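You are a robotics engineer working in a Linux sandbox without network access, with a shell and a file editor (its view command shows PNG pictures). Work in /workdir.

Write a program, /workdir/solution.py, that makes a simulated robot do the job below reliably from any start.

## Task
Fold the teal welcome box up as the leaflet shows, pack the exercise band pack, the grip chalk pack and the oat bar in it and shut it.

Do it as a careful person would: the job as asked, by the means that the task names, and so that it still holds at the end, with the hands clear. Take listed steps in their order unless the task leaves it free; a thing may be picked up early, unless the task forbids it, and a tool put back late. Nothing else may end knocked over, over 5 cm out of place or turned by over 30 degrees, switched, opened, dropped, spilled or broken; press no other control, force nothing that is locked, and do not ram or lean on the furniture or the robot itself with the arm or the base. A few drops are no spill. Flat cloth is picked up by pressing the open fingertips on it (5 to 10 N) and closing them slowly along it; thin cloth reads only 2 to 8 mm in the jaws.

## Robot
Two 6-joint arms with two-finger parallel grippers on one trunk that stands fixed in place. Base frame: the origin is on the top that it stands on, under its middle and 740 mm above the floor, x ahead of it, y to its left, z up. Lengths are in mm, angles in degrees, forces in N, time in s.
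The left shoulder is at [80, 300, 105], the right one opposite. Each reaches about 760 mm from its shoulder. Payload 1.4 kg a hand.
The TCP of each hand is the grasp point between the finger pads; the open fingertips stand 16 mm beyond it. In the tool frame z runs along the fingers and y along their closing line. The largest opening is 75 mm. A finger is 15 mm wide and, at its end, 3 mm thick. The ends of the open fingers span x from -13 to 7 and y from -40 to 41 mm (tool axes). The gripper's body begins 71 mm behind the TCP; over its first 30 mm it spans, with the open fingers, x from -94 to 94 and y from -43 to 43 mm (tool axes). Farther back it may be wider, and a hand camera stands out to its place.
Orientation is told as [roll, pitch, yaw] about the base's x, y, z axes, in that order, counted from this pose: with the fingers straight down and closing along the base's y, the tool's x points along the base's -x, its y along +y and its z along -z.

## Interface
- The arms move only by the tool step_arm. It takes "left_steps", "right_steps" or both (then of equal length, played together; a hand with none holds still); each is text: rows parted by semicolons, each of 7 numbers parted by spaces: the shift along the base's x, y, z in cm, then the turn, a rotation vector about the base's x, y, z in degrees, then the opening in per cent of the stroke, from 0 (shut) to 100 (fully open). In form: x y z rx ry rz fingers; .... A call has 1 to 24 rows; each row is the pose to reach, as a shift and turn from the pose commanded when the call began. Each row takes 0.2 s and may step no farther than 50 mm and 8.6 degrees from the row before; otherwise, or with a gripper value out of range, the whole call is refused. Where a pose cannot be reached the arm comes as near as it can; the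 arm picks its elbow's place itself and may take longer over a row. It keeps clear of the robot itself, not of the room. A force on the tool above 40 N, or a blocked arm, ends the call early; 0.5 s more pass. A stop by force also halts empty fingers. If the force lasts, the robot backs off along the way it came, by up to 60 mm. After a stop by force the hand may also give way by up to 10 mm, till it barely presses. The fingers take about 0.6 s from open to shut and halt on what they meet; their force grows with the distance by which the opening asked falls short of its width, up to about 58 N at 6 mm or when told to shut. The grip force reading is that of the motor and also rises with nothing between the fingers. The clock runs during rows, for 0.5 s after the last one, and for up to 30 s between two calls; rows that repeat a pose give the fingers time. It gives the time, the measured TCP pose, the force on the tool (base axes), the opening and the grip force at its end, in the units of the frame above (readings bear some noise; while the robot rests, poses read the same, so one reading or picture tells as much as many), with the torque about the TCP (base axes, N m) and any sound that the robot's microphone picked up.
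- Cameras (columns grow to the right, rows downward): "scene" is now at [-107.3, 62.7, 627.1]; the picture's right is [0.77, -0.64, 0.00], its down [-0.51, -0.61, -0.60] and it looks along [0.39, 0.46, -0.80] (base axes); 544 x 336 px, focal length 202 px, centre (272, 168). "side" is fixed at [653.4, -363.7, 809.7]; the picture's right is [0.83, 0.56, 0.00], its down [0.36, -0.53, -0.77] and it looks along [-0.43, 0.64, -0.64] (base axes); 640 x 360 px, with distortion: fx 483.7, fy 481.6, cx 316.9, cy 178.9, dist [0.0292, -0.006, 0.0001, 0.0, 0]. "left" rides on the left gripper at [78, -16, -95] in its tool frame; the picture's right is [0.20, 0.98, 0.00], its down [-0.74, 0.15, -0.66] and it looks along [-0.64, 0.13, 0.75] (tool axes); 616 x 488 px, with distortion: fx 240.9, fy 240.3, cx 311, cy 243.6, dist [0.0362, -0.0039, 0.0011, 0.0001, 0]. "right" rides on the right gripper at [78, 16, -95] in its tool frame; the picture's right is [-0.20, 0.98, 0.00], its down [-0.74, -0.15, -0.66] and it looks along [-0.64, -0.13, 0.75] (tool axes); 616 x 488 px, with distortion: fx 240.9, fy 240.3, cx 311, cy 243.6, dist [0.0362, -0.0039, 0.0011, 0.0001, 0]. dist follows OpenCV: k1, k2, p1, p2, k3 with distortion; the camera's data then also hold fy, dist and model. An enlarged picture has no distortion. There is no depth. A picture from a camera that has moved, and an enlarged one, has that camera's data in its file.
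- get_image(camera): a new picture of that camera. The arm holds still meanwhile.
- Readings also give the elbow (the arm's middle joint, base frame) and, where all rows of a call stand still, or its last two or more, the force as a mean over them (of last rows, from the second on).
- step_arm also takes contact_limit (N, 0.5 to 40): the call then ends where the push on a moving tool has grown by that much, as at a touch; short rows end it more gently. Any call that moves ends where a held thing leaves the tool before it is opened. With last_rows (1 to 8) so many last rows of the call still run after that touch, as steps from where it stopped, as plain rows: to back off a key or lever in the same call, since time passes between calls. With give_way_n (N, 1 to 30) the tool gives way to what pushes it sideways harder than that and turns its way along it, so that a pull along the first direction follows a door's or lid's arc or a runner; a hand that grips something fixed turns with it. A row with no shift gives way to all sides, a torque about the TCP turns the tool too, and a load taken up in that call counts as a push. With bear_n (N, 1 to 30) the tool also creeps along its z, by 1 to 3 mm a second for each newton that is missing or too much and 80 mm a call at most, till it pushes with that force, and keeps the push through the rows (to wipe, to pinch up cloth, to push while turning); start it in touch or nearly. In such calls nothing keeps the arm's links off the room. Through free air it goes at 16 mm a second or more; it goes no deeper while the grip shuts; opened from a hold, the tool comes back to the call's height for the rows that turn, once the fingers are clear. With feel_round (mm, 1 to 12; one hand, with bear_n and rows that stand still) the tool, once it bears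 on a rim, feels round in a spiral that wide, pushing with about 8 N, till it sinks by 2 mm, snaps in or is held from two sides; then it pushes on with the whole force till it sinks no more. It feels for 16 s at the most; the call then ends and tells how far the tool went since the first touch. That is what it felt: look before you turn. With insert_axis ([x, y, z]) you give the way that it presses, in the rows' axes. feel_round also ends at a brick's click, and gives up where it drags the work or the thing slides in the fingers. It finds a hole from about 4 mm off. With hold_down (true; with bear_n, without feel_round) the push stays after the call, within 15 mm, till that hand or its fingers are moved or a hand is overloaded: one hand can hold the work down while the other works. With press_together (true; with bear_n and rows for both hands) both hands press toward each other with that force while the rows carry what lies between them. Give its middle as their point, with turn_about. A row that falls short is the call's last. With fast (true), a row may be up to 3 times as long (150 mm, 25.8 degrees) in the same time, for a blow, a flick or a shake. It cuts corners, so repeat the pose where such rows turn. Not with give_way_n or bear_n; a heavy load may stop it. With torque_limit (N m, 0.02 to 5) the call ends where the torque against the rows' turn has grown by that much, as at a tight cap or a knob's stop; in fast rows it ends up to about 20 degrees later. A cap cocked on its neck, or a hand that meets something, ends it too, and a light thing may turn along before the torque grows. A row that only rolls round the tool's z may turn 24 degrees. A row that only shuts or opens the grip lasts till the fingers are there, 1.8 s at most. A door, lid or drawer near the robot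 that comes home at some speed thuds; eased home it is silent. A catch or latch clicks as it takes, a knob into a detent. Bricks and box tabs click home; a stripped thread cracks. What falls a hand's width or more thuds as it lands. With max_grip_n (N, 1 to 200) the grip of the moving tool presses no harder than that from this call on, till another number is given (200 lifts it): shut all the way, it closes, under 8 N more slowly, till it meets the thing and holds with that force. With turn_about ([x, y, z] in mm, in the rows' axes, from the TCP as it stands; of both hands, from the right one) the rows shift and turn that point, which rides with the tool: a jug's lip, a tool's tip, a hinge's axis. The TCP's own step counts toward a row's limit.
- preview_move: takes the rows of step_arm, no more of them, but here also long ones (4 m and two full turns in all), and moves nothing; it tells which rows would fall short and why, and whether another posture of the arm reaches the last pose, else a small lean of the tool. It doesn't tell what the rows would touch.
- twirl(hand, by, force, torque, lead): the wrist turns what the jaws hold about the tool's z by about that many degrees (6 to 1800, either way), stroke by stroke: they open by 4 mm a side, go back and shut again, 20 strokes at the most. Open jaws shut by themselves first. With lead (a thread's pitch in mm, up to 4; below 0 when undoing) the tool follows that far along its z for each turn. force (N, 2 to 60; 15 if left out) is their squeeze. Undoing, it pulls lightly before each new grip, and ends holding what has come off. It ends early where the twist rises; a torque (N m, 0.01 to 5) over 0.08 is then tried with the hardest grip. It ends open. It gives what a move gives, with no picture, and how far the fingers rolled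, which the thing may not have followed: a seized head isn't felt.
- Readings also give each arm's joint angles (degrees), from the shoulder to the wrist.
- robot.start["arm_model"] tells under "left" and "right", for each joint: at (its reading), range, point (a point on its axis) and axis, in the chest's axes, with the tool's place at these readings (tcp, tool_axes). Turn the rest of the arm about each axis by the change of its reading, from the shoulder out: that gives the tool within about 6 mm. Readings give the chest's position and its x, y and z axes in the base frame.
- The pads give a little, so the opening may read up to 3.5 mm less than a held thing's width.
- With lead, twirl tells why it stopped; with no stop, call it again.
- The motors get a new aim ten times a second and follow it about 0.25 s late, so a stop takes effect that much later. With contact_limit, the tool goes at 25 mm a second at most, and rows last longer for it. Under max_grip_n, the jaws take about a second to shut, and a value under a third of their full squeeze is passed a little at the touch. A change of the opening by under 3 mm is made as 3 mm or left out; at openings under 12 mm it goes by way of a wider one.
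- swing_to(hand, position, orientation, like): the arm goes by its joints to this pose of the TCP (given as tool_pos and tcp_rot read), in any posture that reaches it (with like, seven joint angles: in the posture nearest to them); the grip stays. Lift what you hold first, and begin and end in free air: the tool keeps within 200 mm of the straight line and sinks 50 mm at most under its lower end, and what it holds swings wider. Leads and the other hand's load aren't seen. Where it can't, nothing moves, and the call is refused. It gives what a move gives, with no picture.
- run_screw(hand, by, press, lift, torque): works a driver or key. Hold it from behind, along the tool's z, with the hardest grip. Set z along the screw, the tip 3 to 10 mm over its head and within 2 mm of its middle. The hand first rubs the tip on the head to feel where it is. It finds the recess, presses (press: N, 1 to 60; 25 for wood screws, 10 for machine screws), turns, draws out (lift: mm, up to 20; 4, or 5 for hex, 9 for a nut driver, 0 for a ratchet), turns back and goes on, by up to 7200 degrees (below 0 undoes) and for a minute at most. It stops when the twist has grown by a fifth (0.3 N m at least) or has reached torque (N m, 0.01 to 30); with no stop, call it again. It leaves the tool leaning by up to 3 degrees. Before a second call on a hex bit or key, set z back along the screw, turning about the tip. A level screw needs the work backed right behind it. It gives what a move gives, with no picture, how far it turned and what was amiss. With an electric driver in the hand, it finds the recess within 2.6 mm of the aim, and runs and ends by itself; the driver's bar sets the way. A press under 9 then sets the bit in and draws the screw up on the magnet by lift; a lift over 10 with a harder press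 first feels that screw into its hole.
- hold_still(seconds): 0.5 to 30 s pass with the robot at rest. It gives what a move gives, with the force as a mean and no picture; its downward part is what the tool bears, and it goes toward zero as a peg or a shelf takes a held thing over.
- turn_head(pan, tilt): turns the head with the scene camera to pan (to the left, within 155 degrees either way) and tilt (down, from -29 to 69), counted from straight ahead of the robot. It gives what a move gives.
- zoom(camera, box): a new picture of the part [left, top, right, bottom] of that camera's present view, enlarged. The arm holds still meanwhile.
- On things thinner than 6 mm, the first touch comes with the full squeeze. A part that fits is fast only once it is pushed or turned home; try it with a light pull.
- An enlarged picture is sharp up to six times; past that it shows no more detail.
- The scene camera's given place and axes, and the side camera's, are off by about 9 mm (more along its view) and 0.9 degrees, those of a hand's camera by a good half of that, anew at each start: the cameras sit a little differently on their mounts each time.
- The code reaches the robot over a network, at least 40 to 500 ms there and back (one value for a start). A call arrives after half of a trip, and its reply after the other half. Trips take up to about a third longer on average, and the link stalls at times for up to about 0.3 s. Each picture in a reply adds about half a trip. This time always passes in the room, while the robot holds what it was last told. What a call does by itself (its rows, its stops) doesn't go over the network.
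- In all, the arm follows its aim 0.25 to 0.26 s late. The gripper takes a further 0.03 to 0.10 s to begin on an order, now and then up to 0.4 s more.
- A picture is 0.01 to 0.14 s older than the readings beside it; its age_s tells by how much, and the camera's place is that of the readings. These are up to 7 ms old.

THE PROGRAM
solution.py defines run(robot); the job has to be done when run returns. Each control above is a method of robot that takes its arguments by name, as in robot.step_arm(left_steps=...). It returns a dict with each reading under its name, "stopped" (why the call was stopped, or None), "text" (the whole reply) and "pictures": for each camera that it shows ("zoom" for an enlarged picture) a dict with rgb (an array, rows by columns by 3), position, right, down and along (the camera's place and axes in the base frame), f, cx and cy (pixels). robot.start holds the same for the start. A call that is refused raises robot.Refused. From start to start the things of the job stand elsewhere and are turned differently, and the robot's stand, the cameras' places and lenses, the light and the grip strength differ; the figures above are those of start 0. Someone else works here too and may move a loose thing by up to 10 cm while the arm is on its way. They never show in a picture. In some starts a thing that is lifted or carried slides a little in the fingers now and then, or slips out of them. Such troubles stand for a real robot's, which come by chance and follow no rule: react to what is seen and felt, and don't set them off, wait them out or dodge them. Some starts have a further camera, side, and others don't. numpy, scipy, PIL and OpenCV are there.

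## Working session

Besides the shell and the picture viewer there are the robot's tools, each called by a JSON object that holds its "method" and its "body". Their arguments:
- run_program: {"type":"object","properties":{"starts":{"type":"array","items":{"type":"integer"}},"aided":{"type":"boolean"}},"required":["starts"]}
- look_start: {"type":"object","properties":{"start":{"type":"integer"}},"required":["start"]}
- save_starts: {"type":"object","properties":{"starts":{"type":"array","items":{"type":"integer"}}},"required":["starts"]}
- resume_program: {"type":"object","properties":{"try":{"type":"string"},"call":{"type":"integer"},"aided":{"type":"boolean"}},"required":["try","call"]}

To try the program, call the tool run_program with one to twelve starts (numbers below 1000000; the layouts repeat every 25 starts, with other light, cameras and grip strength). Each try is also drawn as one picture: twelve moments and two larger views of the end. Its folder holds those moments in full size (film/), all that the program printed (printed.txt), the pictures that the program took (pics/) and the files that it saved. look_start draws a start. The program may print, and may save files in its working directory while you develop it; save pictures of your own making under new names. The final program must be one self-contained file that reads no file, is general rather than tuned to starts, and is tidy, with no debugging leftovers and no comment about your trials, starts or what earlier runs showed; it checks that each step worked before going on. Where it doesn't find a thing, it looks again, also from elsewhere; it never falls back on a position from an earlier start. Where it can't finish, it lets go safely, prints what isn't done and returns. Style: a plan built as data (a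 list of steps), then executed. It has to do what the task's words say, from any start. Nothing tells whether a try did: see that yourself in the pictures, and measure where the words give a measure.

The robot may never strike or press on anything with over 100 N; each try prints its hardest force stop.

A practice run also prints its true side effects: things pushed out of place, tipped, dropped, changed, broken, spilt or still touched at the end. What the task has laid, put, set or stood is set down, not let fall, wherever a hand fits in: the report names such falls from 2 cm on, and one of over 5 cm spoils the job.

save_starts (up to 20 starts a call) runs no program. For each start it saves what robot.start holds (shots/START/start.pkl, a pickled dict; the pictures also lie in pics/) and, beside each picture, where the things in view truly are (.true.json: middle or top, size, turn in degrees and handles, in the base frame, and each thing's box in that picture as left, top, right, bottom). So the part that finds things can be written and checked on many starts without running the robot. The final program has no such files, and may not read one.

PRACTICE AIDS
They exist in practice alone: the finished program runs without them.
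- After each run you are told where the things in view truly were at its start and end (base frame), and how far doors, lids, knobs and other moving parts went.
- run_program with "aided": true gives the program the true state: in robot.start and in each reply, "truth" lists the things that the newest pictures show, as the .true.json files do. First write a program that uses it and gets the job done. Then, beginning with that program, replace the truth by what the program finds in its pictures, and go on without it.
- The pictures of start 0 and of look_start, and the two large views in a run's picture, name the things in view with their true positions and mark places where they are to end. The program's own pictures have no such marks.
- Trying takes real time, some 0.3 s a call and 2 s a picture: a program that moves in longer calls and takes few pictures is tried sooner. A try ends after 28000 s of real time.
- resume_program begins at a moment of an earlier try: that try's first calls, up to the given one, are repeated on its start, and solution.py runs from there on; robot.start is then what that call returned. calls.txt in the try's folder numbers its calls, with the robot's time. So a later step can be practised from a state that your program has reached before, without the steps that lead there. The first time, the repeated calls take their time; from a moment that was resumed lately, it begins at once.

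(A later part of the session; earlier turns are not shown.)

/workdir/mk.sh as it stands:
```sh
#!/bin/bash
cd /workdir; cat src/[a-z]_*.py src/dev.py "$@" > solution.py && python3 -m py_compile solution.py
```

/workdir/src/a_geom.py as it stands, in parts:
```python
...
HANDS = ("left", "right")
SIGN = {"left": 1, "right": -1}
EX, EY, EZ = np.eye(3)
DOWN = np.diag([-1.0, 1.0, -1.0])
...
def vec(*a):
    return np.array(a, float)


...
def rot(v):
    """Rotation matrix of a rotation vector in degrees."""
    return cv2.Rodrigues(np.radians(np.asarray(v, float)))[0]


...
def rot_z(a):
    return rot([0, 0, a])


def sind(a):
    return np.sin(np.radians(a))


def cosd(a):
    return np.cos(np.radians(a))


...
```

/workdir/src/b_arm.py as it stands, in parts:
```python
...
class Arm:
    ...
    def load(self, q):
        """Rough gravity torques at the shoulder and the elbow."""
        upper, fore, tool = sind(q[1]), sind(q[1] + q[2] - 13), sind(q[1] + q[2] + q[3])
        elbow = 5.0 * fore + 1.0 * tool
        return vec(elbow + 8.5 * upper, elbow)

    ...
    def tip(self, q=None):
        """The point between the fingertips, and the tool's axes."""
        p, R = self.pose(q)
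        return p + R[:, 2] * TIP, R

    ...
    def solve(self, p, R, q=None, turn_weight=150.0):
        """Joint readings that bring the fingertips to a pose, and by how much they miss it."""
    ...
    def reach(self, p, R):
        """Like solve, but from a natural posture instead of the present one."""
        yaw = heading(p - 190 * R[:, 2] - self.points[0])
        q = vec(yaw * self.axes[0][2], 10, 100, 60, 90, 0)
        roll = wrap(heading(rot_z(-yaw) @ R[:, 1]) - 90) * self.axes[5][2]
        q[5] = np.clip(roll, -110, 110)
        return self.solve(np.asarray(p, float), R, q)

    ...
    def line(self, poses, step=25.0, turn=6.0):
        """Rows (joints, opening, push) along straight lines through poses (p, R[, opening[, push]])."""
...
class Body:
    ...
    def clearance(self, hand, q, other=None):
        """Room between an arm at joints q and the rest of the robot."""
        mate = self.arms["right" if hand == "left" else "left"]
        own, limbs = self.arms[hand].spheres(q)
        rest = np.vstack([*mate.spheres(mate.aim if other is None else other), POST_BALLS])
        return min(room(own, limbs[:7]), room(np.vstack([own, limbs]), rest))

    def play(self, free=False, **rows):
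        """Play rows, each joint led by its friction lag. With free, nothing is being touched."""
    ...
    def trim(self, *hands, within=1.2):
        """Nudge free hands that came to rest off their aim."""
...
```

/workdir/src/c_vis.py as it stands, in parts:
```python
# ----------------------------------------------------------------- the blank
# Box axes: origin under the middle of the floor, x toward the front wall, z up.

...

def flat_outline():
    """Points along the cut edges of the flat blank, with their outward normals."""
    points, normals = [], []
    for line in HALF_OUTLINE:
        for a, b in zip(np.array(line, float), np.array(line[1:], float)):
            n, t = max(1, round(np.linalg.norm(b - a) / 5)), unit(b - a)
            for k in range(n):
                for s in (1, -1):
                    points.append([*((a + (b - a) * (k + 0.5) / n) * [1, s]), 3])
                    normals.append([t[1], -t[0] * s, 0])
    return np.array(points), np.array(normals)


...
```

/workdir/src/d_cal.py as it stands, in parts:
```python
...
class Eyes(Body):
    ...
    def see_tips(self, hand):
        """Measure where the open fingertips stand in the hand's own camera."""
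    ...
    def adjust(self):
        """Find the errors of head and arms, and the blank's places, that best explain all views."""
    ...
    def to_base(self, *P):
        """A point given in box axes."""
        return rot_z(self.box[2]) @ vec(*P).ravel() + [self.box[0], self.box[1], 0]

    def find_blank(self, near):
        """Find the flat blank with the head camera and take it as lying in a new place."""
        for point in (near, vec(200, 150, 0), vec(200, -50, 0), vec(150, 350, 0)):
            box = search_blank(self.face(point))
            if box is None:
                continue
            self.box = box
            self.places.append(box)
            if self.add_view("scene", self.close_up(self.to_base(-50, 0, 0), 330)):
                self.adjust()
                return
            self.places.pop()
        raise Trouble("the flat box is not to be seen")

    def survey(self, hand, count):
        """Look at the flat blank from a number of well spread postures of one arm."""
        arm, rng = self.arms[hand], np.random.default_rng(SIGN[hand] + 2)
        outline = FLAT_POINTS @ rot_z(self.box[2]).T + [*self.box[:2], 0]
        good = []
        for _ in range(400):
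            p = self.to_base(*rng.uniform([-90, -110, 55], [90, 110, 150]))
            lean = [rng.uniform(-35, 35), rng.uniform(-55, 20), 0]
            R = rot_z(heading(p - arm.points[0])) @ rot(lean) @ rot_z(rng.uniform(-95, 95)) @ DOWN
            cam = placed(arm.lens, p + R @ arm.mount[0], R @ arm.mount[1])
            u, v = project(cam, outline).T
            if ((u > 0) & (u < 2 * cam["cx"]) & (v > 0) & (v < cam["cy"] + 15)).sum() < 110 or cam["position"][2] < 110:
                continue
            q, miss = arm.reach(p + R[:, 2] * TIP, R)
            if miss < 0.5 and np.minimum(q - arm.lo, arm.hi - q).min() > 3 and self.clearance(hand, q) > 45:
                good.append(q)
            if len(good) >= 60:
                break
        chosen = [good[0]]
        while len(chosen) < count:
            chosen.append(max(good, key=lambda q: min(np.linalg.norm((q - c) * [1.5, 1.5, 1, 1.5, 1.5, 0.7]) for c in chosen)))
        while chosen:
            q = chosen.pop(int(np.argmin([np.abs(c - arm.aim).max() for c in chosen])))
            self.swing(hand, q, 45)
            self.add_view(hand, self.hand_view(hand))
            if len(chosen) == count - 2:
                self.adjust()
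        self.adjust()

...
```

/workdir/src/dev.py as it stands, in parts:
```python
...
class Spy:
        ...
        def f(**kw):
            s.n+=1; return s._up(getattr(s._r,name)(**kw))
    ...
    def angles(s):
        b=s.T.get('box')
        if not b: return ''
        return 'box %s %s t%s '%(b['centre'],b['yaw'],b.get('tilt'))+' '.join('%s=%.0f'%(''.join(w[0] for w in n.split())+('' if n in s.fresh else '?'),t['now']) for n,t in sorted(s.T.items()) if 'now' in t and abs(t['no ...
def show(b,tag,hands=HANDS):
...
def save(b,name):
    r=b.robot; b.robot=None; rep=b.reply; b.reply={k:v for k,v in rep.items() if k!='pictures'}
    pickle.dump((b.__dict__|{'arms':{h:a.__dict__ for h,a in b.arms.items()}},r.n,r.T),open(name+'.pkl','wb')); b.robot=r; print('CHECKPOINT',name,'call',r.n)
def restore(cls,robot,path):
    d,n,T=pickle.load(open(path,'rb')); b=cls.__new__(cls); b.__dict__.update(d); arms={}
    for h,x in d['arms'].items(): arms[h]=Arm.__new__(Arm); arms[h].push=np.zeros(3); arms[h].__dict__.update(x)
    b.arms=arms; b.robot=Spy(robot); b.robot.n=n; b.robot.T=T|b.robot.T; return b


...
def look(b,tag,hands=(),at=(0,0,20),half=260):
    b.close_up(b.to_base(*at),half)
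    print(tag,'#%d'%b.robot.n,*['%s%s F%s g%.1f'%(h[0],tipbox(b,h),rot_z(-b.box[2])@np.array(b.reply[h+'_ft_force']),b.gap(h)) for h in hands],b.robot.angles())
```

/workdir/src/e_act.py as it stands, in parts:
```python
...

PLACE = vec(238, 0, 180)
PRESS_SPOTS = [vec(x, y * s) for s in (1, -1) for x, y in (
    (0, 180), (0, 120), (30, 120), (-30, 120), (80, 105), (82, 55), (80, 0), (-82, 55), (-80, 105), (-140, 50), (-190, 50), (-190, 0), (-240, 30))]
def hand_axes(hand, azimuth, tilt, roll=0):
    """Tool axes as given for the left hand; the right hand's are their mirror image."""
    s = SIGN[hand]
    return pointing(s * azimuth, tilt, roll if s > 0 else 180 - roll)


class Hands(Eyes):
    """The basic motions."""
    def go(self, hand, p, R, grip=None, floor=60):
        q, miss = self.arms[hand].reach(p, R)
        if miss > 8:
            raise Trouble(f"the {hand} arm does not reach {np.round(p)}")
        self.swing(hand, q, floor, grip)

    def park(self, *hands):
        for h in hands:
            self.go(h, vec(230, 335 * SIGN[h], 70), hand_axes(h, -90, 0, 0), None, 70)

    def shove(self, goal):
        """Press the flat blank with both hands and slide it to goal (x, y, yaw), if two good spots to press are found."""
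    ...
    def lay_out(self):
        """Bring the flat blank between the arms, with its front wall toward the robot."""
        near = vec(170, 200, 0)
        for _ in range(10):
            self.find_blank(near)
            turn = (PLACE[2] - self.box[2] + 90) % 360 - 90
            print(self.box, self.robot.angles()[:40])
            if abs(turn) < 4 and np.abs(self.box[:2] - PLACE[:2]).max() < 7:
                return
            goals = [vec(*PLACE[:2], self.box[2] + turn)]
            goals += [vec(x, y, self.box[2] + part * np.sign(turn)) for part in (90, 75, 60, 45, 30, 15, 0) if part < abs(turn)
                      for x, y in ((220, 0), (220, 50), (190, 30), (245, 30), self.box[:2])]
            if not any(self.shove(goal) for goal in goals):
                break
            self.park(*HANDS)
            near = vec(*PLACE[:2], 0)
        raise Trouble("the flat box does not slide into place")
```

```bash
cd /workdir; python3 - <<'EOF'
s=open('src/c_vis.py').read()
a=s.index("# Box axes"); e=s.index("def flat_outline")
s=s[:a]+'''# Box axes: origin under the middle of the floor, x toward the lid, z up.

EAR = [(57.5, 85), (57.5, 130.5), (61, 134.2), (94, 134.2), (108.5, 109.5), (109.5, 85)]
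FRONT_EAR = [(-x, y) for x, y in EAR]
WING = [(114.5, 77.2), (117, 87), (123, 96), (132, 105), (143, 114), (160, 125), (193, 125), (210, 77.2)]
NOTCH = [(-101, 0), (-102.5, 5.5), (-106, 9.3), (-111.5, 11)]
TUCK_END = [(216, 72), (250, 72), (259, 69.6), (265.6, 63), (268, 54), (268, 0)]
HALF_OUTLINE = [
    NOTCH + [(-111.5, 85)] + FRONT_EAR[:0:-1],
    [(-55.5, 136), (-55.5, 146.3), (-51.5, 146.3), (-48.5, 208), (-39, 208)], [(-18, 208), (18, 208)],
    [(39, 208), (48.5, 208), (51.5, 146.3), (55.5, 146.3), (55.5, 136)],
    EAR[1:], WING[1:] + [(216, 77.2)] + TUCK_END,
    [(-17, 79), (-17, 83.6), (-39.5, 83.6), (-39.5, 79), (-17, 79)],
    [(17, 79), (39.5, 79), (39.5, 83.6), (17, 83.6), (17, 79)]]


def box_panels():
    """Each panel's parent, a point on its crease, the crease's axis, and its outline in the flat blank."""
    def both(half):
        return half + [(x, -y) for x, y in half[::-1]]

    panels = {"floor": (None, (0, 0), EY, both([(-54, 88.3), (54, 88.3)])),
              "front": ("floor", (-54, 0), EY, both(NOTCH + [(-111.5, 85), (-54, 85)])),
              "back": ("floor", (54, 0), -EY, both([(54, 85), (112.2, 85)])),
              "lid": ("back", (112.2, 0), -EY, both([(112.2, 77.2), (216, 77.2)])),
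              "tuck": ("lid", (216, 0), -EY, both(TUCK_END))}
    for h, s in SIGN.items():
        for name, parent, outline in (
                ("front ear", "front", FRONT_EAR), ("back ear", "back", EAR), ("wing", "lid", WING),
                ("wall", "floor", [(-55.5, 88.3), (-55.5, 146.3), (55.5, 146.3), (55.5, 88.3)]),
                ("top", h + " wall", [(-51.5, 146.3), (-51.5, 153.1), (51.5, 153.1), (51.5, 146.3)]),
                ("inner", h + " top", [(-51.5, 153.1), (-48.5, 208), (48.5, 208), (51.5, 153.1)])):
            panels[f"{h} {name}"] = (parent, (0, s * outline[0][1]), s * EX, [(x, s * y) for x, y in outline])
    return panels


PANELS = box_panels()


def panel_pose(name, folds):
    """The turn and shift that take a panel from the flat blank to where it is with creases bent by folds."""
    parent, point, axis, _ = PANELS[name]
    if parent is None:
        return np.eye(3), np.zeros(3)
    (A, t), R, pivot = panel_pose(parent, folds), rot(axis * folds.get(name, 0)), vec(*point, 1.5)
    return A @ R, A @ (pivot - R @ pivot) + t


def on_panel(name, folds, *P):
    R, t = panel_pose(name, folds)
    return R @ vec(*P) + t


'''+s[e:]
s=s.replace("normals.append([t[1], -t[0] * s, 0])","normals.append([-t[1], t[0] * s, 0])")
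open('src/c_vis.py','w').write(s)
s=open('src/d_cal.py').read()
s=s.replace("self.to_base(-50, 0, 0), 330","self.to_base(50, 0, 0), 330").replace("rng.uniform([-90, -110, 55], [90, 110, 150])","rng.uniform([-90, -110, 55], [90, 130 , 150])".replace('130 ','110'))
open('src/d_cal.py','w').write(s)
s=open('src/e_act.py').read()
s=s.replace("PLACE = vec(238, 0, 180)","PLACE = vec(232, 0, 0)").replace("PRESS_SPOTS = [vec(x, y * s)","PRESS_SPOTS = [vec(-x, y * s)")
s=s.replace("self.shove(goal) for goal","self.shove(goal) for goal")
s=s.replace('''    def park(self''','''    def keyed(self, hand, P, azimuth, tilt, roll=0, grip=None, push=(0, 0, 0)):
        """A pose for line, from a key given in box axes for the left hand and mirrored for the right."""
        mirror, B = vec(1, SIGN[hand], 1), rot_z(self.box[2])
        return self.to_base(P * mirror), B @ hand_axes(hand, azimuth, tilt, roll), grip, B @ (push * mirror)

    def felt(self, hand):
        """Where the fingertips are, in the axes of keyed."""
        return rot_z(-self.box[2]) @ (self.arms[hand].tip()[0] - [*self.box[:2], 0]) * [1, SIGN[hand], 1]

    def move(self, hand, *keys, step=20, **options):
        return self.play(**{hand: self.arms[hand].line([self.keyed(hand, *key) for key in keys], step)}, **options)

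    def go_to(self, hand, *key, floor=90):
        self.go(hand, *self.keyed(hand, *key)[:3], floor)

    def park(self''')
open('src/e_act.py','w').write(s)
EOF
cat > tools/off.py <<'EOF'
import pickle,sys,glob
src=''.join(open(f).read() for f in sorted(glob.glob('/workdir/src/[a-z]_*.py'))+['/workdir/src/dev.py'])
exec(src)
class Fake: pass
def fake(n=0):
    r=Fake(); r.start=pickle.load(open(f'/workdir/shots/{n}/start.pkl','rb')); b=Hands(r); b.box=vec(236,0,0); return b
def cloud(gap,bar=94):
    parts={}
    F=[]
    for z in np.arange(12,87,5):
        w=6+22*z/87; t=3+19*z/87
        for s in (1,-1):
            for x in np.linspace(-w,w,int(w/2.5)+2): F+= [(x,s*gap/2,-z),(x,s*(gap/2+t*(1-0.0*abs(x)/w)),-z)]
            for y in np.linspace(0,t,4): F+=[(w,s*(gap/2+y),-z),(-w,s*(gap/2+y),-z)]
    parts['finger']=np.array(F)
    def boxs(x0,x1,y,z0,z1): 
        g=np.stack(np.meshgrid(np.linspace(x0,x1,int((x1-x0)/6)+1),np.linspace(-y,y,15),np.linspace(z0,z1,6)),-1).reshape(-1,3); return g
    parts['body']=np.vstack([boxs(-45,45,43,-117,-87)]+[[(33*cosd(a),33*sind(a),-z) for a in range(0,360,12) for z in range(117,215,6)]])
    parts['cam']=boxs(45,96,30,-125,-90)
    parts['bar']=boxs(-94,-45,43,-117,-87)
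    return parts
DM={}
for n,(_,_,_,o) in PANELS.items():
    m=np.ones((800,800),np.uint8); cv2.fillPoly(m,[np.round(np.array(o)+400).astype(np.int32)],0); DM[n]=cv2.distanceTransform(m,cv2.DIST_L2,5)
def pdist(P,folds):
    best=(1e9,'')
    for n in PANELS:
        R,t=panel_pose(n,folds); Q=(P-t)@R; i=np.clip(np.round(Q[:,:2]+400).astype(int),0,799)
        d=np.hypot(DM[n][i[:,1],i[:,0]],Q[:,2]-1.5).min()-1.5
        if d<best[0]: best=(d,n)
    return best
def check(b,hand,key,folds,other=None,cont=False,quiet=False):
    p,R,g,_=b.keyed(hand,*key); a=b.arms[hand]
    q,m=a.solve(p,R,a.aim) if cont else a.reach(p,R); a.aim=q
    B=rot_z(-b.box[2]); out=[]
    for n,P in cloud((g or 0)*0.75).items():
        W=P@R.T+p; d,pn=pdist((W-[*b.box[:2],0])@B.T,folds); on=W[W[:,0]<340]
        out.append('%s %.0f%s'%(n,d,'('+pn.replace('left ','l.').replace('right ','r.')+')' if d<12 else '')+(' T%.0f'%on[:,2].min() if len(on) and on[:,2].min()<10 and n!='finger' else ''))
    print(hand[0],np.round(key[0]),key[1:4],'q',np.round(q).astype(int),'MISS%.0f'%m if m>1 else '','clr%.0f'%b.clearance(hand,q),'|',', '.join(out))
def F(**k):
    d={}
    for n,v in k.items():
        n=n.replace('_',' ')
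        if n in PANELS: d[n]=v
        else: d['left '+n]=d['right '+n]=v
    return d
EOF
cat > tmp/a.py <<'EOF'
exec(open('/workdir/tools/off.py').read())
b=fake()
print('front'); check(b,'right',(vec(20,60,3),-90,35,0),F(front=140))
for a,az,t,r in ((0,-90,10,0),(0,-60,10,0),(0,-30,8,180),(0,0,5,180),(70,-30,8,180),(140,-30,8,180),(140,-60,20,180),(140,-60,20,0)):
    check(b,'left',(on_panel('front',F(front=a),-114,45,0),az,t,r),F(front=a))
print('back'); 
for k in ((vec(-28,72,3),-90,55,0),(vec(-25,72,3),-100,52,0),(vec(-25,72,3),-80,52,0)): check(b,'right',k,F(front=69,back=138))
for roll in (0,45,90,-45,-90):
  check(b,'left',(vec(175,65,-12),-85,85,roll),F(front=69))
for i,(a,r,az,t,roll) in enumerate(((0,120,-85,85,-90),(25,115,-88,85,-75),(45,105,-92,80,-55),(65,90,-100,72,-30),(85,60,-112,62,-10),(100,48,-115,58,0),(138,48,-115,45,0))):
    check(b,'left',(on_panel('back',F(back=a),54+r,68,-4),az,t,roll),F(front=69,back=a),cont=i>0)
EOF
python3 tmp/a.py
```

```text
front
r [20. 60.  3.] (-90, 35, 0) q [ 29   6 133  22  60  35]  clr140 | finger 7(floor), body 23, cam 30, bar 47
l [-114.   45.    0.] (-90, 10, 0) q [ 65  -2 133  40  86  65]  clr43 | finger 8(front), body 75, cam 93, bar 75
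l [-114.   45.    0.] (-60, 10, 0) q [ 68  -8 138  39  91  98]  clr23 | finger 8(front), body 75, cam 97, bar 75
l [-114.   45.    0.] (-30, 8, 180) q [ 86   6 124  45  97 -34]  clr42 | finger 9(front), body 81, cam 83, bar 88
l [-114.   45.    0.] (0, 5, 180) q [ 81  12 117  50  95  -9]  clr54 | finger 9(front), body 84, cam 87, bar 84
l [-76.  45.  57.] (-30, 8, 180) q [ 79   3 114  58  96 -42]  clr92 | finger 11(front), body 85, cam 89, bar 91
l [-9. 45. 41.] (-30, 8, 180) q [ 66   8 112  53  95 -54]  clr78 | finger 12, body 85, cam 89, bar 92
l [-9. 45. 41.] (-60, 20, 180) q [ 66  -9 132  37  92 -84]  clr101 | finger 10(front), body 72, cam 80, bar 98
l [-9. 45. 41.] (-60, 20, 0) q [ 46  -7 130  37  85  77]  clr101 | finger 10(front), body 72, cam 100, bar 73
back
r [-28.  72.   3.] (-90, 55, 0) q [ 22  -1 156  -3  41  36]  clr75 | finger 2(floor), body -1(r.wing), cam 17, bar 15
r [-25.  72.   3.] (-100, 52, 0) q [ 23   5 145  14  40  21]  clr90 | finger -0(r.wing), body -1(r.wing), cam 16, bar 17
r [-25.  72.   3.] (-80, 52, 0) q [ 25  -9 162  -9  50  49]  clr58 | finger 1(r.wing), body -1(r.wing), cam 17, bar 20
l [175.  65. -12.] (-85, 85, 0) q [  8  52 122 -62  13  69]  clr165 | finger -1(l.wing), body 24, cam 10(l.back ear) T-34, bar 34
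l [175.  65. -12.] (-85, 85, 45) q [  8  58 123 -69  14 114]  clr163 | finger -1(l.wing), body 15 T-1, cam 21, bar 43
l [175.  65. -12.] (-85, 85, 90) q [  6  52 119 -17  10 116] MISS22 clr170 | finger -1(l.wing), body 24, cam 45, bar 57
l [175.  65. -12.] (-85, 85, -45) q [  8  44 127 -61  14  25]  clr157 | finger -1(l.wing), body 16 T-4, cam 29 T-77, bar 34
l [175.  65. -12.] (-85, 85, -90) q [ 10  39 135 -65  16 -18]  clr140 | finger -1(l.wing), body 24, cam 58, bar 43
l [174.  68.  -4.] (-85, 85, -90) q [  9  37 136 -63  15 -19]  clr139 | finger -1(l.wing), body 28, cam 54, bar 52
l [161.  68.  45.] (-88, 85, -75) q [  9  26 133 -45  12  -9]  clr145 | finger -1(l.wing), body 25, cam 35 T-32, bar 40
l [132.  68.  72.] (-92, 80, -55) q [ 10  18 124  -1  13 -16]  clr161 | finger -1(l.wing), body 24, cam 22 T-4, bar 31
l [97. 68. 81.] (-100, 72, -30) q [ 12  21 111  41  18 -22]  clr169 | finger -1(l.wing), body 15, cam 35, bar 30
l [65. 68. 61.] (-112, 62, -10) q [ 17  28 103  59  28 -21]  clr137 | finger -1(l.wing), body 4(l.wing), cam 31, bar 51
l [51. 68. 50.] (-115, 58, 0) q [ 18  27 105  58  33 -12]  clr128 | finger 1(l.wing), body 7(l.wing), cam 16, bar 80
l [22. 68. 38.] (-115, 45, 0) q [ 25  17 114  49  45  -1]  clr121 | finger 5(back), body 44, cam 33, bar 80
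```

```bash
cd /workdir; cat > src/f_fold.py <<'EOF'


# ------------------------------------------------------------------- folding

def crease_torque(length, angle):
    """About what a fresh crease of this length resists with at this angle, in N mm."""
    return 0.016 * length * min(angle, 12 + 0.4 * angle)


def other(hand):
    return "right" if hand == "left" else "left"


class Folder(Hands):
    def pin(self, hand, x, y, azimuth=-90, tilt=30, force=10, height=45):
        """Hold the card down with the shut fingers."""
        lean = (azimuth, tilt, 0, 0)
        self.go_to(hand, vec(x, y, height), *lean)
        self.move(hand, (vec(x, y, 12), *lean))
        self.trim(hand, within=2)
        self.move(hand, (vec(x, y, 3), *lean), (vec(x, y, 3), *lean, -0.4 * force * EZ), step=5)
        self.move(hand, (self.felt(hand), *lean, -force * EZ))

    def unpin(self, hand, height=60):
        arm = self.arms[hand]
        p, R = arm.tip()
        self.play(**{hand: arm.line([(p, R), (p + EZ * 12, R), (p + EZ * height - R[:, 2] * [20, 20, 0], R)])})

    def scoop(self, hand, edge, inward, lean):
        """Set the fingertips on the table before a cut edge and press them against it. Returns where they are."""
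        start = edge - 11 * inward
        self.go_to(hand, start + 30 * EZ, *lean)
        self.move(hand, (start + 10 * EZ, *lean))
        self.trim(hand)
        self.move(hand, (start + 3 * EZ, *lean), (start, *lean, -2 * EZ), step=5)
        z = self.felt(hand)[2] * EZ
        self.move(hand, (edge - inward + z, *lean, 4 * inward - 2 * EZ), step=2.5)
        return self.felt(hand)

    def raise_front(self, hand):
        lean = (0, 5, 180, 0)
        at = self.scoop(hand, vec(-111.5, 45, 0), EX, lean)
        look(self,'edge',[hand])
        keys = []
        for a in range(4, 141, 4):
            R = panel_pose("front", {"front": a})[0]
            tip = on_panel("front", {"front": a}, -111, 45, 0) + [-2.5, 0, at[2]]
            keys.append((tip, *lean, R @ vec(4.5, 0, crease_torque(170, a) / 57)))
        for k in (0,6,12,18,24,30):
            self.move(hand, *keys[k:k+6]); look(self,'a%d'%(k*4+24),[hand])
        self.robot.hold_still(seconds=20); look(self,'held',[hand])
        self.move(hand, (keys[-1][0] + [-15, 0, 12], *lean), (vec(-55, 45, 70), *lean), (vec(-90, 60, 75), *lean))

    def raise_back(self, hand):
        def key(a, r, azimuth, tilt, roll):
            R = panel_pose("back", {"back": a})[0]
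            return on_panel("back", {"back": a}, 54 + r, 68, -3), azimuth, tilt, roll, 0, R @ vec(0, 0, crease_torque(170, a) / r)

        self.go_to(hand, vec(180, 160, 40), -85, 80, 35, 0)
        self.move(hand, (vec(180, 150, -24), -85, 85, 40), (vec(180, 70, -24), -85, 85, 40)); look(self,'under',[hand])
        way = np.array([(0, 124, -85, 85, 40), (25, 115, -88, 85, 30), (45, 105, -92, 80, 20), (65, 90, -100, 72, 10), (85, 60, -112, 62, 0),
                        (100, 47, -115, 56, 0), (139, 46, -115, 45, 0)])
        keys = [key(a, *(np.interp(a, way[:, 0], column) for column in way.T[1:])) for a in np.linspace(0, 139, 24)]
        for k in range(0,24,4):
            self.move(hand, *keys[k:k+4]); look(self,'a%d'%((k+3)*139/23),[hand])
        self.move(hand, *[(key(a, 46, 0, 0, 0)[0], -115, 50, 0) for a in (120, 100, 80)], (vec(90, 100, 42), -115, 50, 0), (vec(105, 165, 50), -110, 50, 0))
EOF
cat > exp/e8.py <<'EOF'
def run(robot):
    b=Folder(Spy(robot)); L=b.arms['left']; A=b.arms['right']
    b.play(free=True,left=L.line([(vec(240,420,110),rot_z(30)@DOWN)]),right=A.line([(vec(250,-330,85),rot_z(60)@DOWN)]))
    b.lay_out()
    for h in HANDS:
        b.play(**{h:b.arms[h].line([(*b.arms[h].tip(),100)]*3)}); print(b.see_tips(h))
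    for h in HANDS:
        b.survey(h,7); b.park(h)
    print(b.box,b.head_err,L.err,A.err,len(b.views),sep='\n'); f=b.adjust(); print(f.cost,len(f.fun))
    save(b,'cal')
    b.pin('right',0,138); look(b,'pin',['right'])
    b.raise_front('left'); look(b,'front'); save(b,'front')
    b.raise_back('left'); look(b,'back'); save(b,'back')
EOF
sed -i 's/turn = (PLACE\[2\] - self.box\[2\] + 90) % 360 - 90/turn = (PLACE[2] - self.box[2] + 90) % 360 - 90/' src/e_act.py
sed -i "s/return 'box %s %s t%s '%(b\['centre'\],b\['yaw'\],b.get('tilt'))/return 'box %d,%d,%d y%d t%s '%(*b['centre'],wrap(b['yaw']+90),b.get('tilt'))/; s/abs(t\['now'\])>0.5/abs(t['now'])>1.5/" src/dev.py
./mk.sh exp/e8.py
```

```text
(no output)
```

{"method": "run_program", "body": {"starts": [0], "aided": true}}

```text
start 0: the program ran to its end; ended at 245 s after 157 calls; force stops 0; side effects: welcome right side is still touched; picture: runs/023_start0/film.png
truly, at the start (base frame, mm): teal welcome box middle [217.0, 220.0, 2.0], turned 87.0 degrees; exercise band pack middle [54.0, 572.0, 17.0], turned 91.0 degrees; teal welcome box inside top [213.0, 220.0, 3.0], turned 87.0 degrees; grip chalk pack middle [143.0, 567.0, 17.0], turned 87.0 degrees; oat bar middle [228.0, 563.0, 16.0], turned 84.0 degrees; teal welcome box right front ear middle [304.0, 323.0, 2.0], turned to -0.0 degrees (shut 90.0, open 0.0); teal welcome box front wall middle [299.0, 215.0, 2.0], turned to 0.0 degrees (shut 90.0, open 0.0); teal welcome box right outer wall middle [223.0, 337.0, 2.0], turned to -0.0 degrees (shut 90.0, open 0.0); teal welcome box right wall top middle [225.0, 369.0, 2.0], turned to 0.0 degrees (shut 90.0, open 0.0); teal welcome box right inner wall middle [227.0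, 401.0, 2.0], turned to 0.0 degrees (shut 90.0, open 0.0); teal welcome box left front ear middle [292.0, 106.0, 2.0], turned to -0.0 degrees (shut 90.0, open 0.0); teal welcome box right back ear middle [141.0, 333.0, 2.0], turned to 0.0 degrees (shut 90.0, open 0.0); teal welcome box left outer wall middle [210.0, 102.0, 2.0], turned to -0.0 degrees (shut 90.0, open 0.0); teal welcome box back wall middle [133.0, 225.0, 2.0], turned to -0.0 degrees (shut 90.0, open 0.0); teal welcome box left wall top middle [208.0, 70.0, 2.0], turned to 0.0 degrees (shut 90.0, open 0.0); teal welcome box left inner wall middle [206.0, 38.0, 2.0], turned to 0.0 degrees (shut 90.0, open 0.0)
truly, at the end (base frame, mm): teal welcome box middle [235.0, 5.0, 2.0], turned -91.0 degrees; exercise band pack middle [54.0, 572.0, 17.0], turned 91.0 degrees; teal welcome box inside top [239.0, 4.0, 3.0], turned -91.0 degrees; grip chalk pack middle [143.0, 567.0, 17.0], turned 87.0 degrees; oat bar middle [228.0, 563.0, 16.0], turned 84.0 degrees; teal welcome box right wall top middle [231.0, -145.0, 2.0], turned to 1.7 degrees (shut 90.0, open 0.0); teal welcome box right outer wall middle [232.0, -113.0, 1.0], turned to -0.1 degrees (shut 90.0, open 0.0); teal welcome box right inner wall middle [230.0, -177.0, 3.0], turned to 0.9 degrees (shut 90.0, open 0.0); teal welcome box left back ear middle [319.0, 110.0, 8.0], turned to 16.7 degrees (shut 90.0, open 0.0); teal welcome box right back ear middle [314.0, -106.0, 5.0], turned to 7.4 degrees (shut 90.0, open 0.0); teal welcome box right front ear middle [151.0, -102.0, 5.0], turned to 7.5 degrees (shut 90.0, open 0.0); teal welcome box left lid wing middle [402.0, 95.0, 13.0], turned to 33.9 degrees (shut 90.0, open 0.0); teal welcome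 box left inner wall middle [239.0, 186.0, 2.0], turned to -0.3 degrees (shut 90.0, open 0.0); teal welcome box left wall top middle [239.0, 154.0, 2.0], turned to -0.2 degrees (shut 90.0, open 0.0); teal welcome box left outer wall middle [238.0, 122.0, 2.0], turned to 0.3 degrees (shut 90.0, open 0.0); teal welcome box back wall middle [318.0, 2.0, 2.0], turned to 0.0 degrees (shut 90.0, open 0.0)
truly, parts that move: teal welcome box right front ear turns from 90 (shut) to 0 (open) degrees: -0 at the start, -0 to 20.7 on the way, 7.5 at the end; teal welcome box front wall turns from 90 (shut) to 0 (open) degrees: 0 at the start, 0 to 2.4 on the way, 1 at the end; teal welcome box right outer wall turns from 90 (shut) to 0 (open) degrees: -0 at the start, -0.1 to 22.2 on the way, -0.1 at the end; teal welcome box right wall top turns from 90 (shut) to 0 (open) degrees: 0 at the start, -0.1 to 11.9 on the way, 1.7 at the end; teal welcome box right inner wall turns from 90 (shut) to 0 (open) degrees: 0 at the start, 0 to 0.9 on the way, 0.9 at the end; teal welcome box left front ear turns from 90 (shut) to 0 (open) degrees: -0 at the start, -0 to 0.5 on the way, 0.4 at the end; teal welcome box right back ear turns from 90 (shut) to 0 (open) degrees: 0 at the start, 0 to 20.4 on the way, 7.4 at the end; teal welcome box left outer wall turns from 90 (shut) to 0 (open) degrees: -0 at the start, -2.8 to 0.3 on the way, 0.3 at the end
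[214.5 210.5 176.4] box 217,220,2 y177 t0 
[ 166.4   54.5 -134.2] box 173,57,2 y-134 t0 
[170.4  31.5 -99.2] box 180,33,2 y-99 t0 
[153.6  41.2 -56.8] box 164,44,2 y-57 t0 
[195.8  13.4 -21.3] box 206,17,2 y-21 t0 
[220.9   4.7  -4.7] box 230,8,2 y-4 t0 
[228.7   1.1  -1.5] box 238,4,2 y-1 t0 
True
True
[233.4   2.1  -1.8]
[-2.8 -4.7 -0.4 -0.7  0.7  0. ]
[ -3.2  -5.    2.2   0.1  -0.2  -0.2  -0.    0.4   0.3  -1.8  -0.3   0.4 -10.6   0.4  -1.2  -0.1  -1.1   0.    0.8  -0.3  -0.8   0.3   0.7   0.1   0.    0. ]
[ 3.8  4.   2.3  0.7 -0.2  0.3 -1.3  0.9  0.9  2.7 -1.8  0.2  6.7 -2.4 -1.3 -0.4 -1.  -0.1  0.6  0.1 -0.3  0.2  0.3  0.1  0.   0.1]
21
132.87464520751485 192
CHECKPOINT cal call 110
pin #116 r[   1.2 -139.9    1.8] F[ 0.3 -1.4 14.3] g0.0 box 238,4,2 y-1 t0 
edge #124 l[-111.4   42.3    0.8] F[-6.1  3.1  0.5] g0.0 box 238,4,2 y-1 t0 
a24 #126 l[-105.8   44.5   19.6] F[-3.4  0.1 -2.7] g0.0 box 242,4,13 y-3 t6 fw=2 rbe=3 rfe=3 row=4 rwt=2
a48 #128 l[-82.5  39.2  40.5] F[-0.7 -0.3 -1.9] g0.0 box 242,5,2 y-3 t0 rwt=2
a72 #130 l[-63.8  41.4  52.3] F[-0.9  3.5 -0.7] g0.0 box 242,5,2 y-3 t0 rwt=2
a96 #132 l[-47.2  40.3  53.3] F[-1.9  2.7 -1.9] g0.0 box 242,5,2 y-3 t0 rwt=2
a120 #134 l[-30.1  37.4  43.9] F[-1.9  3.1 -0.4] g0.0 box 242,5,2 y-3 t0 rwt=2
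a144 #136 l[-24.8  41.7  28.8] F[-0.2 -1.1  0.7] g0.0 box 242,5,2 y-3 t0 rwt=2
held #138 l[-24.8  41.7  28.8] F[-0.2 -1.1  0.7] g0.0 box 242,5,2 y-3 t0 rwt=2
front #140 box 242,5,2 y-3 t0 rwt=2
CHECKPOINT front call 140
  TEXT 142 the left forearm leant on something, up to 14 N
under #143 l[196.1  82.1  -9.4] F[2.  4.3 3.5] g0.0 box 242,5,3 y-3 t1 llw=2 rwt=2
  TEXT 144 the left forearm leant on something, up to 18 N
a18 #145 l[172.2  72.2  32.8] F[ 3.5  1.9 -2.3] g0.0 box 243,4,16 y-3 t9 bw=3 llw=8 rbe=8 rfe=8 row=8 rwt=2
a42 #147 l[136.5  69.1  65.7] F[-0.4  0.6 -3.7] g0.0 box 242,0,37 y-3 t18 bw=4 llw=2 rbe=7 rfe=8 row=10 rwt=8
a66 #149 l[92.1 68.4 78.5] F[ 0.  -0.5 -2.7] g0.0 box 232,-3,49 y1 t23 bw=3 lbe=6 llw=2 rbe=6 rfe=7 row=11 rwt=12
a90 #151 l[65.2 74.6 59.5] F[7.1 6.3 1.9] g0.0 box 232,-2,45 y1 t23 bw=7 lbe=6 liw=-2 llw=11 low=-3 lwt=-2 rbe=11 rfe=12 row=15 rwt=8
a114 #153 l[56.4 80.  45.6] F[ 9.4 10.6  3.7] g0.0 box 228,-3,34 y2 t22 bw=7 lbe=18 llw=32 low=-2 rbe=20 rfe=20 row=22 rwt=2
a139 #155 l[33.8 85.1 23.6] F[8.3 8.3 2.4] g0.0 box 223,-1,27 y3 t17 bw=8 lbe=40 llw=71 rbe=15 rfe=16 row=17 rwt=2
back #157 box 235,5,2 y-1 t0 lbe=17 llw=34 rbe=7 rfe=8 rwt=2
CHECKPOINT back call 157
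```

```bash
cd /workdir
cat > exp/e9.py <<'EOF'
def run(robot):
    b=restore(Folder,robot,'/workdir/runs/023_start0/cal.pkl'); L=b.arms['left']; A=b.arms['right']
    b.pin('right',18,45,-90,35); look(b,'pin',['right'])
    b.raise_front('left'); look(b,'front'); b.unpin('right'); save(b,'front')
    b.pin('right',-15,55,-90,45)
    h='left'
    b.go_to(h,vec(232,130,40),-90,60,0,0)
    b.move(h,(vec(232,100,-22),-90,62),(vec(232,58,-22),-90,62)); look(b,'under',[h])
    for a in (0,10,20,30,40,50,60):
        b.move(h,(on_panel('back',{'back':a},232,58,-10),-90,62+a/3)); look(b,'a%d'%a,[h])
    b.move(h,(b.felt(h)+[30,60,0],-90,70)); look(b,'free')
EOF
./mk.sh exp/e9.py
```

```text
(no output)
```

{"method": "resume_program", "body": {"try": "023_start0", "call": 110, "aided": true}}

```text
start 0: the program ran to its end; ended at 247 s after 57 calls; force stops 0; side effects: welcome is still touched; picture: runs/024_start0/film.png
truly, at the start (base frame, mm): teal welcome box middle [217.0, 220.0, 2.0], turned 87.0 degrees; exercise band pack middle [54.0, 572.0, 17.0], turned 91.0 degrees; teal welcome box inside top [213.0, 220.0, 3.0], turned 87.0 degrees; grip chalk pack middle [143.0, 567.0, 17.0], turned 87.0 degrees; oat bar middle [228.0, 563.0, 16.0], turned 84.0 degrees; teal welcome box right front ear middle [304.0, 323.0, 2.0], turned to -0.0 degrees (shut 90.0, open 0.0); teal welcome box front wall middle [299.0, 215.0, 2.0], turned to 0.0 degrees (shut 90.0, open 0.0); teal welcome box right outer wall middle [223.0, 337.0, 2.0], turned to -0.0 degrees (shut 90.0, open 0.0); teal welcome box right wall top middle [225.0, 369.0, 2.0], turned to 0.0 degrees (shut 90.0, open 0.0); teal welcome box right inner wall middle [227.0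, 401.0, 2.0], turned to 0.0 degrees (shut 90.0, open 0.0); teal welcome box left front ear middle [292.0, 106.0, 2.0], turned to -0.0 degrees (shut 90.0, open 0.0); teal welcome box right back ear middle [141.0, 333.0, 2.0], turned to 0.0 degrees (shut 90.0, open 0.0); teal welcome box left outer wall middle [210.0, 102.0, 2.0], turned to -0.0 degrees (shut 90.0, open 0.0); teal welcome box back wall middle [133.0, 225.0, 2.0], turned to -0.0 degrees (shut 90.0, open 0.0); teal welcome box left wall top middle [208.0, 70.0, 2.0], turned to 0.0 degrees (shut 90.0, open 0.0); teal welcome box left inner wall middle [206.0, 38.0, 2.0], turned to 0.0 degrees (shut 90.0, open 0.0)
truly, at the end (base frame, mm): teal welcome box middle [239.0, 5.0, 2.0], turned -92.0 degrees; exercise band pack middle [54.0, 572.0, 17.0], turned 91.0 degrees; teal welcome box inside top [243.0, 5.0, 3.0], turned -92.0 degrees; grip chalk pack middle [143.0, 567.0, 17.0], turned 87.0 degrees; oat bar middle [228.0, 563.0, 16.0], turned 84.0 degrees; teal welcome box right outer wall middle [235.0, -113.0, 2.0], turned to 0.3 degrees (shut 90.0, open 0.0); teal welcome box right front ear middle [154.0, -101.0, 2.0], turned to 0.4 degrees (shut 90.0, open 0.0); teal welcome box right wall top middle [234.0, -145.0, 2.0], turned to -0.1 degrees (shut 90.0, open 0.0); teal welcome box front wall middle [157.0, 8.0, 2.0], turned to 1.1 degrees (shut 90.0, open 0.0); teal welcome box right back ear middle [316.0, -107.0, 8.0], turned to 0.2 degrees (shut 90.0, open 0.0); teal welcome box right inner wall middle [233.0, -177.0, 2.0], turned to 0.1 degrees (shut 90.0, open 0.0); teal welcome box back wall middle [322.0, 2.0, 8.0], turned to 12.8 degrees (shut 90.0, open 0.0); teal welcome box left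 lid wing middle [405.0, 97.0, 25.0], turned to 0.0 degrees (shut 90.0, open 0.0); teal welcome box left back ear middle [324.0, 110.0, 8.0], turned to 0.3 degrees (shut 90.0, open 0.0); teal welcome box tuck flap middle [477.0, -4.0, 41.0], turned to 0.6 degrees (shut 90.0, open 0.0); teal welcome box lid middle [401.0, -1.0, 25.0], turned to -1.1 degrees (shut 90.0, open 0.0)
truly, parts that move: teal welcome box right front ear turns from 90 (shut) to 0 (open) degrees: -0 at the start, -0 to 0.4 on the way, 0.4 at the end; teal welcome box front wall turns from 90 (shut) to 0 (open) degrees: 0 at the start, 0 to 1.2 on the way, 1.1 at the end; teal welcome box right outer wall turns from 90 (shut) to 0 (open) degrees: -0 at the start, -0.1 to 0.3 on the way, 0.3 at the end; teal welcome box right wall top turns from 90 (shut) to 0 (open) degrees: 0 at the start, -0.1 to 0.7 on the way, -0.1 at the end; teal welcome box right inner wall turns from 90 (shut) to 0 (open) degrees: 0 at the start, 0 to 0.1 on the way, 0.1 at the end; teal welcome box left front ear turns from 90 (shut) to 0 (open) degrees: -0 at the start, -0 to 0.5 on the way, 0.4 at the end; teal welcome box right back ear turns from 90 (shut) to 0 (open) degrees: 0 at the start, 0 to 0.3 on the way, 0.2 at the end; teal welcome box left outer wall turns from 90 (shut) to 0 (open) degrees: -0 at the start, -0.1 to 0.3 on the way, 0 at the end
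pin #116 r[ 16.9 -47.4   2.6] F[ 2.4  0.3 11.7] g0.0 box 238,4,2 y-1 t0 
edge #124 l[-111.5   41.3    1. ] F[-6.9  2.1  1.3] g0.0 box 238,4,2 y-1 t0 
a24 #126 l[-91.1  41.4  23.7] F[-0.9 -0.1 -1.3] g0.0 box 238,4,2 y-1 t0 
a48 #128 l[-78.1  40.9  41.7] F[-1.3  0.2 -2.2] g0.0 box 238,4,2 y-1 t0 
a72 #130 l[-62.4  40.8  53.4] F[-1.3  3.  -1.2] g0.0 box 238,4,2 y-1 t0 
a96 #132 l[-48.2  40.8  53.1] F[-2.4  3.9 -2. ] g0.0 box 238,4,2 y-1 t0 
a120 #134 l[-30.   36.8  43.8] F[-2.7  2.7 -0.5] g0.0 box 238,4,2 y-1 t0 
a144 #136 l[-24.7  42.1  29.3] F[-1.2 -0.3  1.1] g0.0 box 238,4,2 y-1 t0 
held #138 l[-24.7  42.1  29.3] F[-1.2 -0.3  1.1] g0.0 box 238,4,2 y-1 t0 
front #140 box 238,4,2 y-1 t0 
CHECKPOINT front call 141
under #151 l[230.2  57.8 -22.4] F[ 3.7  0.4 -1.3] g0.0 box 239,6,2 y-1 t0 
a0 #153 l[228.5  58.1 -20.5] F[-0.7  0.1 -2. ] g0.0 box 239,6,2 y-1 t0 
a10 #155 l[229.1  59.9  10.5] F[ 2.9  0.2 -2. ] g0.0 box 239,6,2 y-2 t0 bw=5 l=3
a20 #157 l[226.3  59.9  36.9] F[ 4.3  1.  -1.4] g0.0 box 240,5,2 y-2 t0 bw=10 l=7
a30 #159 l[216.9  60.4  63.9] F[ 4.8  0.7 -2.4] g0.0 box 240,5,2 y-2 t0 bw=17 l=11
a40 #161 l[201.3  60.   91.8] F[ 5.   1.1 -1.8] g0.0 box 240,5,2 y-2 t0 bw=28 l=11
a50 #163 l[182.2  59.7 116. ] F[ 4.   2.1 -2.7] g0.0 box 240,5,2 y-2 t0 bw=38 l=11
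a60 #165 l[157.9  59.6 136.4] F[ 4.1  1.8 -2.4] g0.0 box 239,5,2 y-2 t0 bw=49 l=11
free #167 box 239,5,2 y-2 t0 bw=13
```

```bash
cd /workdir
cat > exp/e9.py <<'EOF'
def run(robot):
    b=restore(Folder,robot,'/workdir/runs/023_start0/cal.pkl'); L=b.arms['left']; A=b.arms['right']
    b.pin('right',18,45,-90,35,14); h='left'
    for az,tilt,roll,P,D in ((0,5,180,4.5,5),(0,0,180,4.5,5),(0,14,180,4.5,5),(0,14,180,8,5),(0,22,180,6,5),(0,5,180,8,5),(-90,0,0,6,5),(-90,15,0,6,5),(-45,15,180,6,5),(-45,15,0,6,5),(0,10,-90,6,5)):
        lean=(az,tilt,roll,0); edge=vec(-111.5,50,0); start=edge-10*EX
        try: b.go_to(h,start+20*EZ,*lean,floor=20)
        except Trouble: print('no',az,tilt,roll); continue
        b.move(h,(start+8*EZ,*lean)); b.trim(h)
        b.move(h,(start+3*EZ,*lean),(start+EZ,*lean,-D*EZ),step=5); t0=b.felt(h); z=t0[2]*EZ
        b.move(h,(edge-2*EX+z,*lean,P*EX-D*EZ),step=2.5); t1=b.felt(h); f=b.reply['left_ft_force']
        b.move(h,(t1,*lean,P*EX),(t1+[0,0,3],*lean,P*EX+1.5*EZ),(t1+[2,0,13],*lean,P*EX+2.5*EZ),step=2.5)
        print(az,tilt,roll,P,'touch',t0,'edge',t1,f,end=' '); look(b,'',[h])
        b.move(h,(b.felt(h)+[-15,0,5],*lean))
EOF
./mk.sh exp/e9.py
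```

```text
(no output)
```

{"method": "resume_program", "body": {"try": "023_start0", "call": 110, "aided": true}}

```text
start 0: the program ran to its end; ended at 308 s after 111 calls; force stops 2, the hardest at 40 N; side effects: welcome is still touched; picture: runs/025_start0/film.png
truly, at the start (base frame, mm): teal welcome box middle [217.0, 220.0, 2.0], turned 87.0 degrees; exercise band pack middle [54.0, 572.0, 17.0], turned 91.0 degrees; teal welcome box inside top [213.0, 220.0, 3.0], turned 87.0 degrees; grip chalk pack middle [143.0, 567.0, 17.0], turned 87.0 degrees; oat bar middle [228.0, 563.0, 16.0], turned 84.0 degrees; teal welcome box right front ear middle [304.0, 323.0, 2.0], turned to -0.0 degrees (shut 90.0, open 0.0); teal welcome box front wall middle [299.0, 215.0, 2.0], turned to 0.0 degrees (shut 90.0, open 0.0); teal welcome box right outer wall middle [223.0, 337.0, 2.0], turned to -0.0 degrees (shut 90.0, open 0.0); teal welcome box right wall top middle [225.0, 369.0, 2.0], turned to 0.0 degrees (shut 90.0, open 0.0); teal welcome box right inner wall middle [227.0, 401.0, 2.0], turned to 0.0 degrees (shut 90.0, open 0.0); teal welcome box left front ear middle [292.0, 106.0, 2.0], turned to -0.0 degrees (shut 90.0, open 0.0); teal welcome box right back ear middle [141.0, 333.0, 2.0], turned to 0.0 degrees (shut 90.0, open 0.0); teal welcome box left outer wall middle [210.0, 102.0, 2.0], turned to -0.0 degrees (shut 90.0, open 0.0); teal welcome box back wall middle [133.0, 225.0, 2.0], turned to -0.0 degrees (shut 90.0, open 0.0); teal welcome box left wall top middle [208.0, 70.0, 2.0], turned to 0.0 degrees (shut 90.0, open 0.0); teal welcome box left inner wall middle [206.0, 38.0, 2.0], turned to 0.0 degrees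 (shut 90.0, open 0.0)
truly, at the end (base frame, mm): teal welcome box middle [259.0, 6.0, 2.0], turned -103.0 degrees; exercise band pack middle [54.0, 572.0, 17.0], turned 91.0 degrees; teal welcome box inside top [263.0, 5.0, 3.0], turned -103.0 degrees; grip chalk pack middle [143.0, 567.0, 17.0], turned 87.0 degrees; oat bar middle [228.0, 563.0, 16.0], turned 84.0 degrees; teal welcome box front wall middle [179.0, 25.0, 2.0], turned to 0.0 degrees (shut 90.0, open 0.0); teal welcome box right outer wall middle [233.0, -109.0, 2.0], turned to 0.0 degrees (shut 90.0, open 0.0); teal welcome box right back ear middle [314.0, -118.0, 2.0], turned to 0.2 degrees (shut 90.0, open 0.0); teal welcome box back wall middle [340.0, -13.0, 2.0], turned to -0.0 degrees (shut 90.0, open 0.0); teal welcome box right wall top middle [226.0, -140.0, 2.0], turned to -0.1 degrees (shut 90.0, open 0.0); teal welcome box right front ear middle [155.0, -81.0, 2.0], turned to 0.3 degrees (shut 90.0, open 0.0); teal welcome box left front ear middle [205.0, 130.0, 2.0], turned to 0.4 degrees (shut 90.0, open 0.0); teal welcome box right inner wall middle [218.0, -171.0, 2.0], turned to 0.0 degrees (shut 90.0, open 0.0); teal welcome box right lid wing middle [398.0, -127.0, 1.0], turned to 0.2 degrees (shut 90.0, open 0.0); teal welcome box lid middle [420.0, -31.0, 1.0], turned to -0.5 degrees (shut 90.0, open 0.0); teal welcome box left outer wall middle [286.0, 120.0, 2.0], turned to 0.0 degrees (shut 90.0, open 0.0)
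truly, parts that move: teal welcome box right front ear turns from 90 (shut) to 0 (open) degrees: -0 at the start, -0 to 0.4 on the way, 0.3 at the end; teal welcome box front wall turns from 90 (shut) to 0 (open) degrees: 0 at the start, 0 to 1.3 on the way, 0 at the end; teal welcome box right outer wall turns from 90 (shut) to 0 (open) degrees: -0 at the start, -0 to -0 on the way, 0 at the end; teal welcome box right wall top turns from 90 (shut) to 0 (open) degrees: 0 at the start, -0.1 to 0 on the way, -0.1 at the end; teal welcome box right inner wall turns from 90 (shut) to 0 (open) degrees: 0 at the start, 0 to 0.1 on the way, 0 at the end; teal welcome box left front ear turns from 90 (shut) to 0 (open) degrees: -0 at the start, -0 to 0.5 on the way, 0.4 at the end; teal welcome box right back ear turns from 90 (shut) to 0 (open) degrees: 0 at the start, 0 to 0.3 on the way, 0.2 at the end; teal welcome box left outer wall turns from 90 (shut) to 0 (open) degrees: -0 at the start, -0 to 0.1 on the way, 0 at the end
0 5 180 4.5 touch [-123.9   49.7    0.3] edge [-119.2   47.8    0.5] [-3.7, 4.1, 1.1]  #124 l[-102.4   45.8   16.5] F[-0.7 -0.9 -2. ] g0.0 box 238,4,2 y-1 t0 
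0 0 180 4.5 touch [-119.9   48.4    0.3] edge [-113.    46.4    0.1] [-7.4, 4.4, 6.5]  #134 l[-89.7  46.3  18.4] F[-0.6  0.5 -1.9] g0.0 box 240,5,2 y-3 t0 
STOP call 139 stopped in row 2 (left hand): the force on the tool passed its limit at 40 N (the readings
0 14 180 4.5 touch [-120.6   48.9    2.2] edge [-110.6   47.8    1.4] [-4.0, 3.5, 3.2]  #142 l[-94.   46.8  19.9] F[-1.2  0.9 -2.1] g0.0 box 246,6,2 y-6 t0 
0 14 180 8 touch [-120.2   52.5    1.2] edge [-117.    50.9    1.2] [-12.6, 2.7, 12.4]  #152 l[-84.2  50.   25.2] F[-1.   0.3 -1.9] g0.0 box 251,6,2 y-9 t0 
0 22 180 6 touch [-120.2   47.6    1.9] edge [-98.4  47.1   3. ] [-0.7, 0.6, 0.8]  #160 l[-74.8  47.7  27.6] F[-0.8  1.2 -1.3] g0.0 box 251,6,2 y-9 t0 
0 5 180 8 touch [-128.1   48.4    0.7] edge [-110.3   46.4    0.6] [-6.7, 2.3, 7.9]  #170 l[-79.5  38.8  21.3] F[-0.8  0.4 -2.1] g0.0 box 257,6,2 y-11 t0 
-90 0 0 6 touch [-118.8   50.3   -0. ] edge [-112.    47.8    0.3] [-8.7, 3.7, 4.2]  #180 l[-78.8  38.9  17.4] F[-1.1 -0.  -1.4] g0.0 box 259,6,2 y-13 t0 
-90 15 0 6 touch [-119.    53.2    0.3] edge [-117.5   50.8    1.5] [-9.4, 5.6, 9.0]  #190 l[-84.2  33.2  24.4] F[-1.1 -0.5 -1. ] g0.0 box 259,6,2 y-13 t0 
STOP call 196 stopped in row 2 (left hand): the force on the tool passed its limit at 40 N (the readings
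  TEXT 196 left hand out of reach, approached as far as the arm can: row 2 (row 2: the arm would meet the robot's body; short by 12.0 mm and 2.0 degrees)
-45 15 180 6 touch [-121.1   50.4    1.9] edge [-100.4   50.8    2.6] [-0.4, -1.8, 0.9]  #199 l[-75.8  43.4  33.4] F[-0.7  0.4 -2. ] g0.0 box 259,6,2 y-13 t0 
-45 15 0 6 touch [-122.5   52.1    0.9] edge [-101.8   48.     1.9] [-4.4, 2.4, 1.3]  #210 l[-66.   28.3  36.8] F[-1.4 -0.5 -2.1] g0.0 box 259,6,2 y-13 t0 
0 10 -90 6 touch [-123.3   50.1    0.9] edge [-111.5   46.8    1.3] [-6.7, 2.8, 5.8]  #220 l[-83.4  33.   25.8] F[-1.2 -0.4 -2.7] g0.0 box 259,6,2 y-13 t0
```

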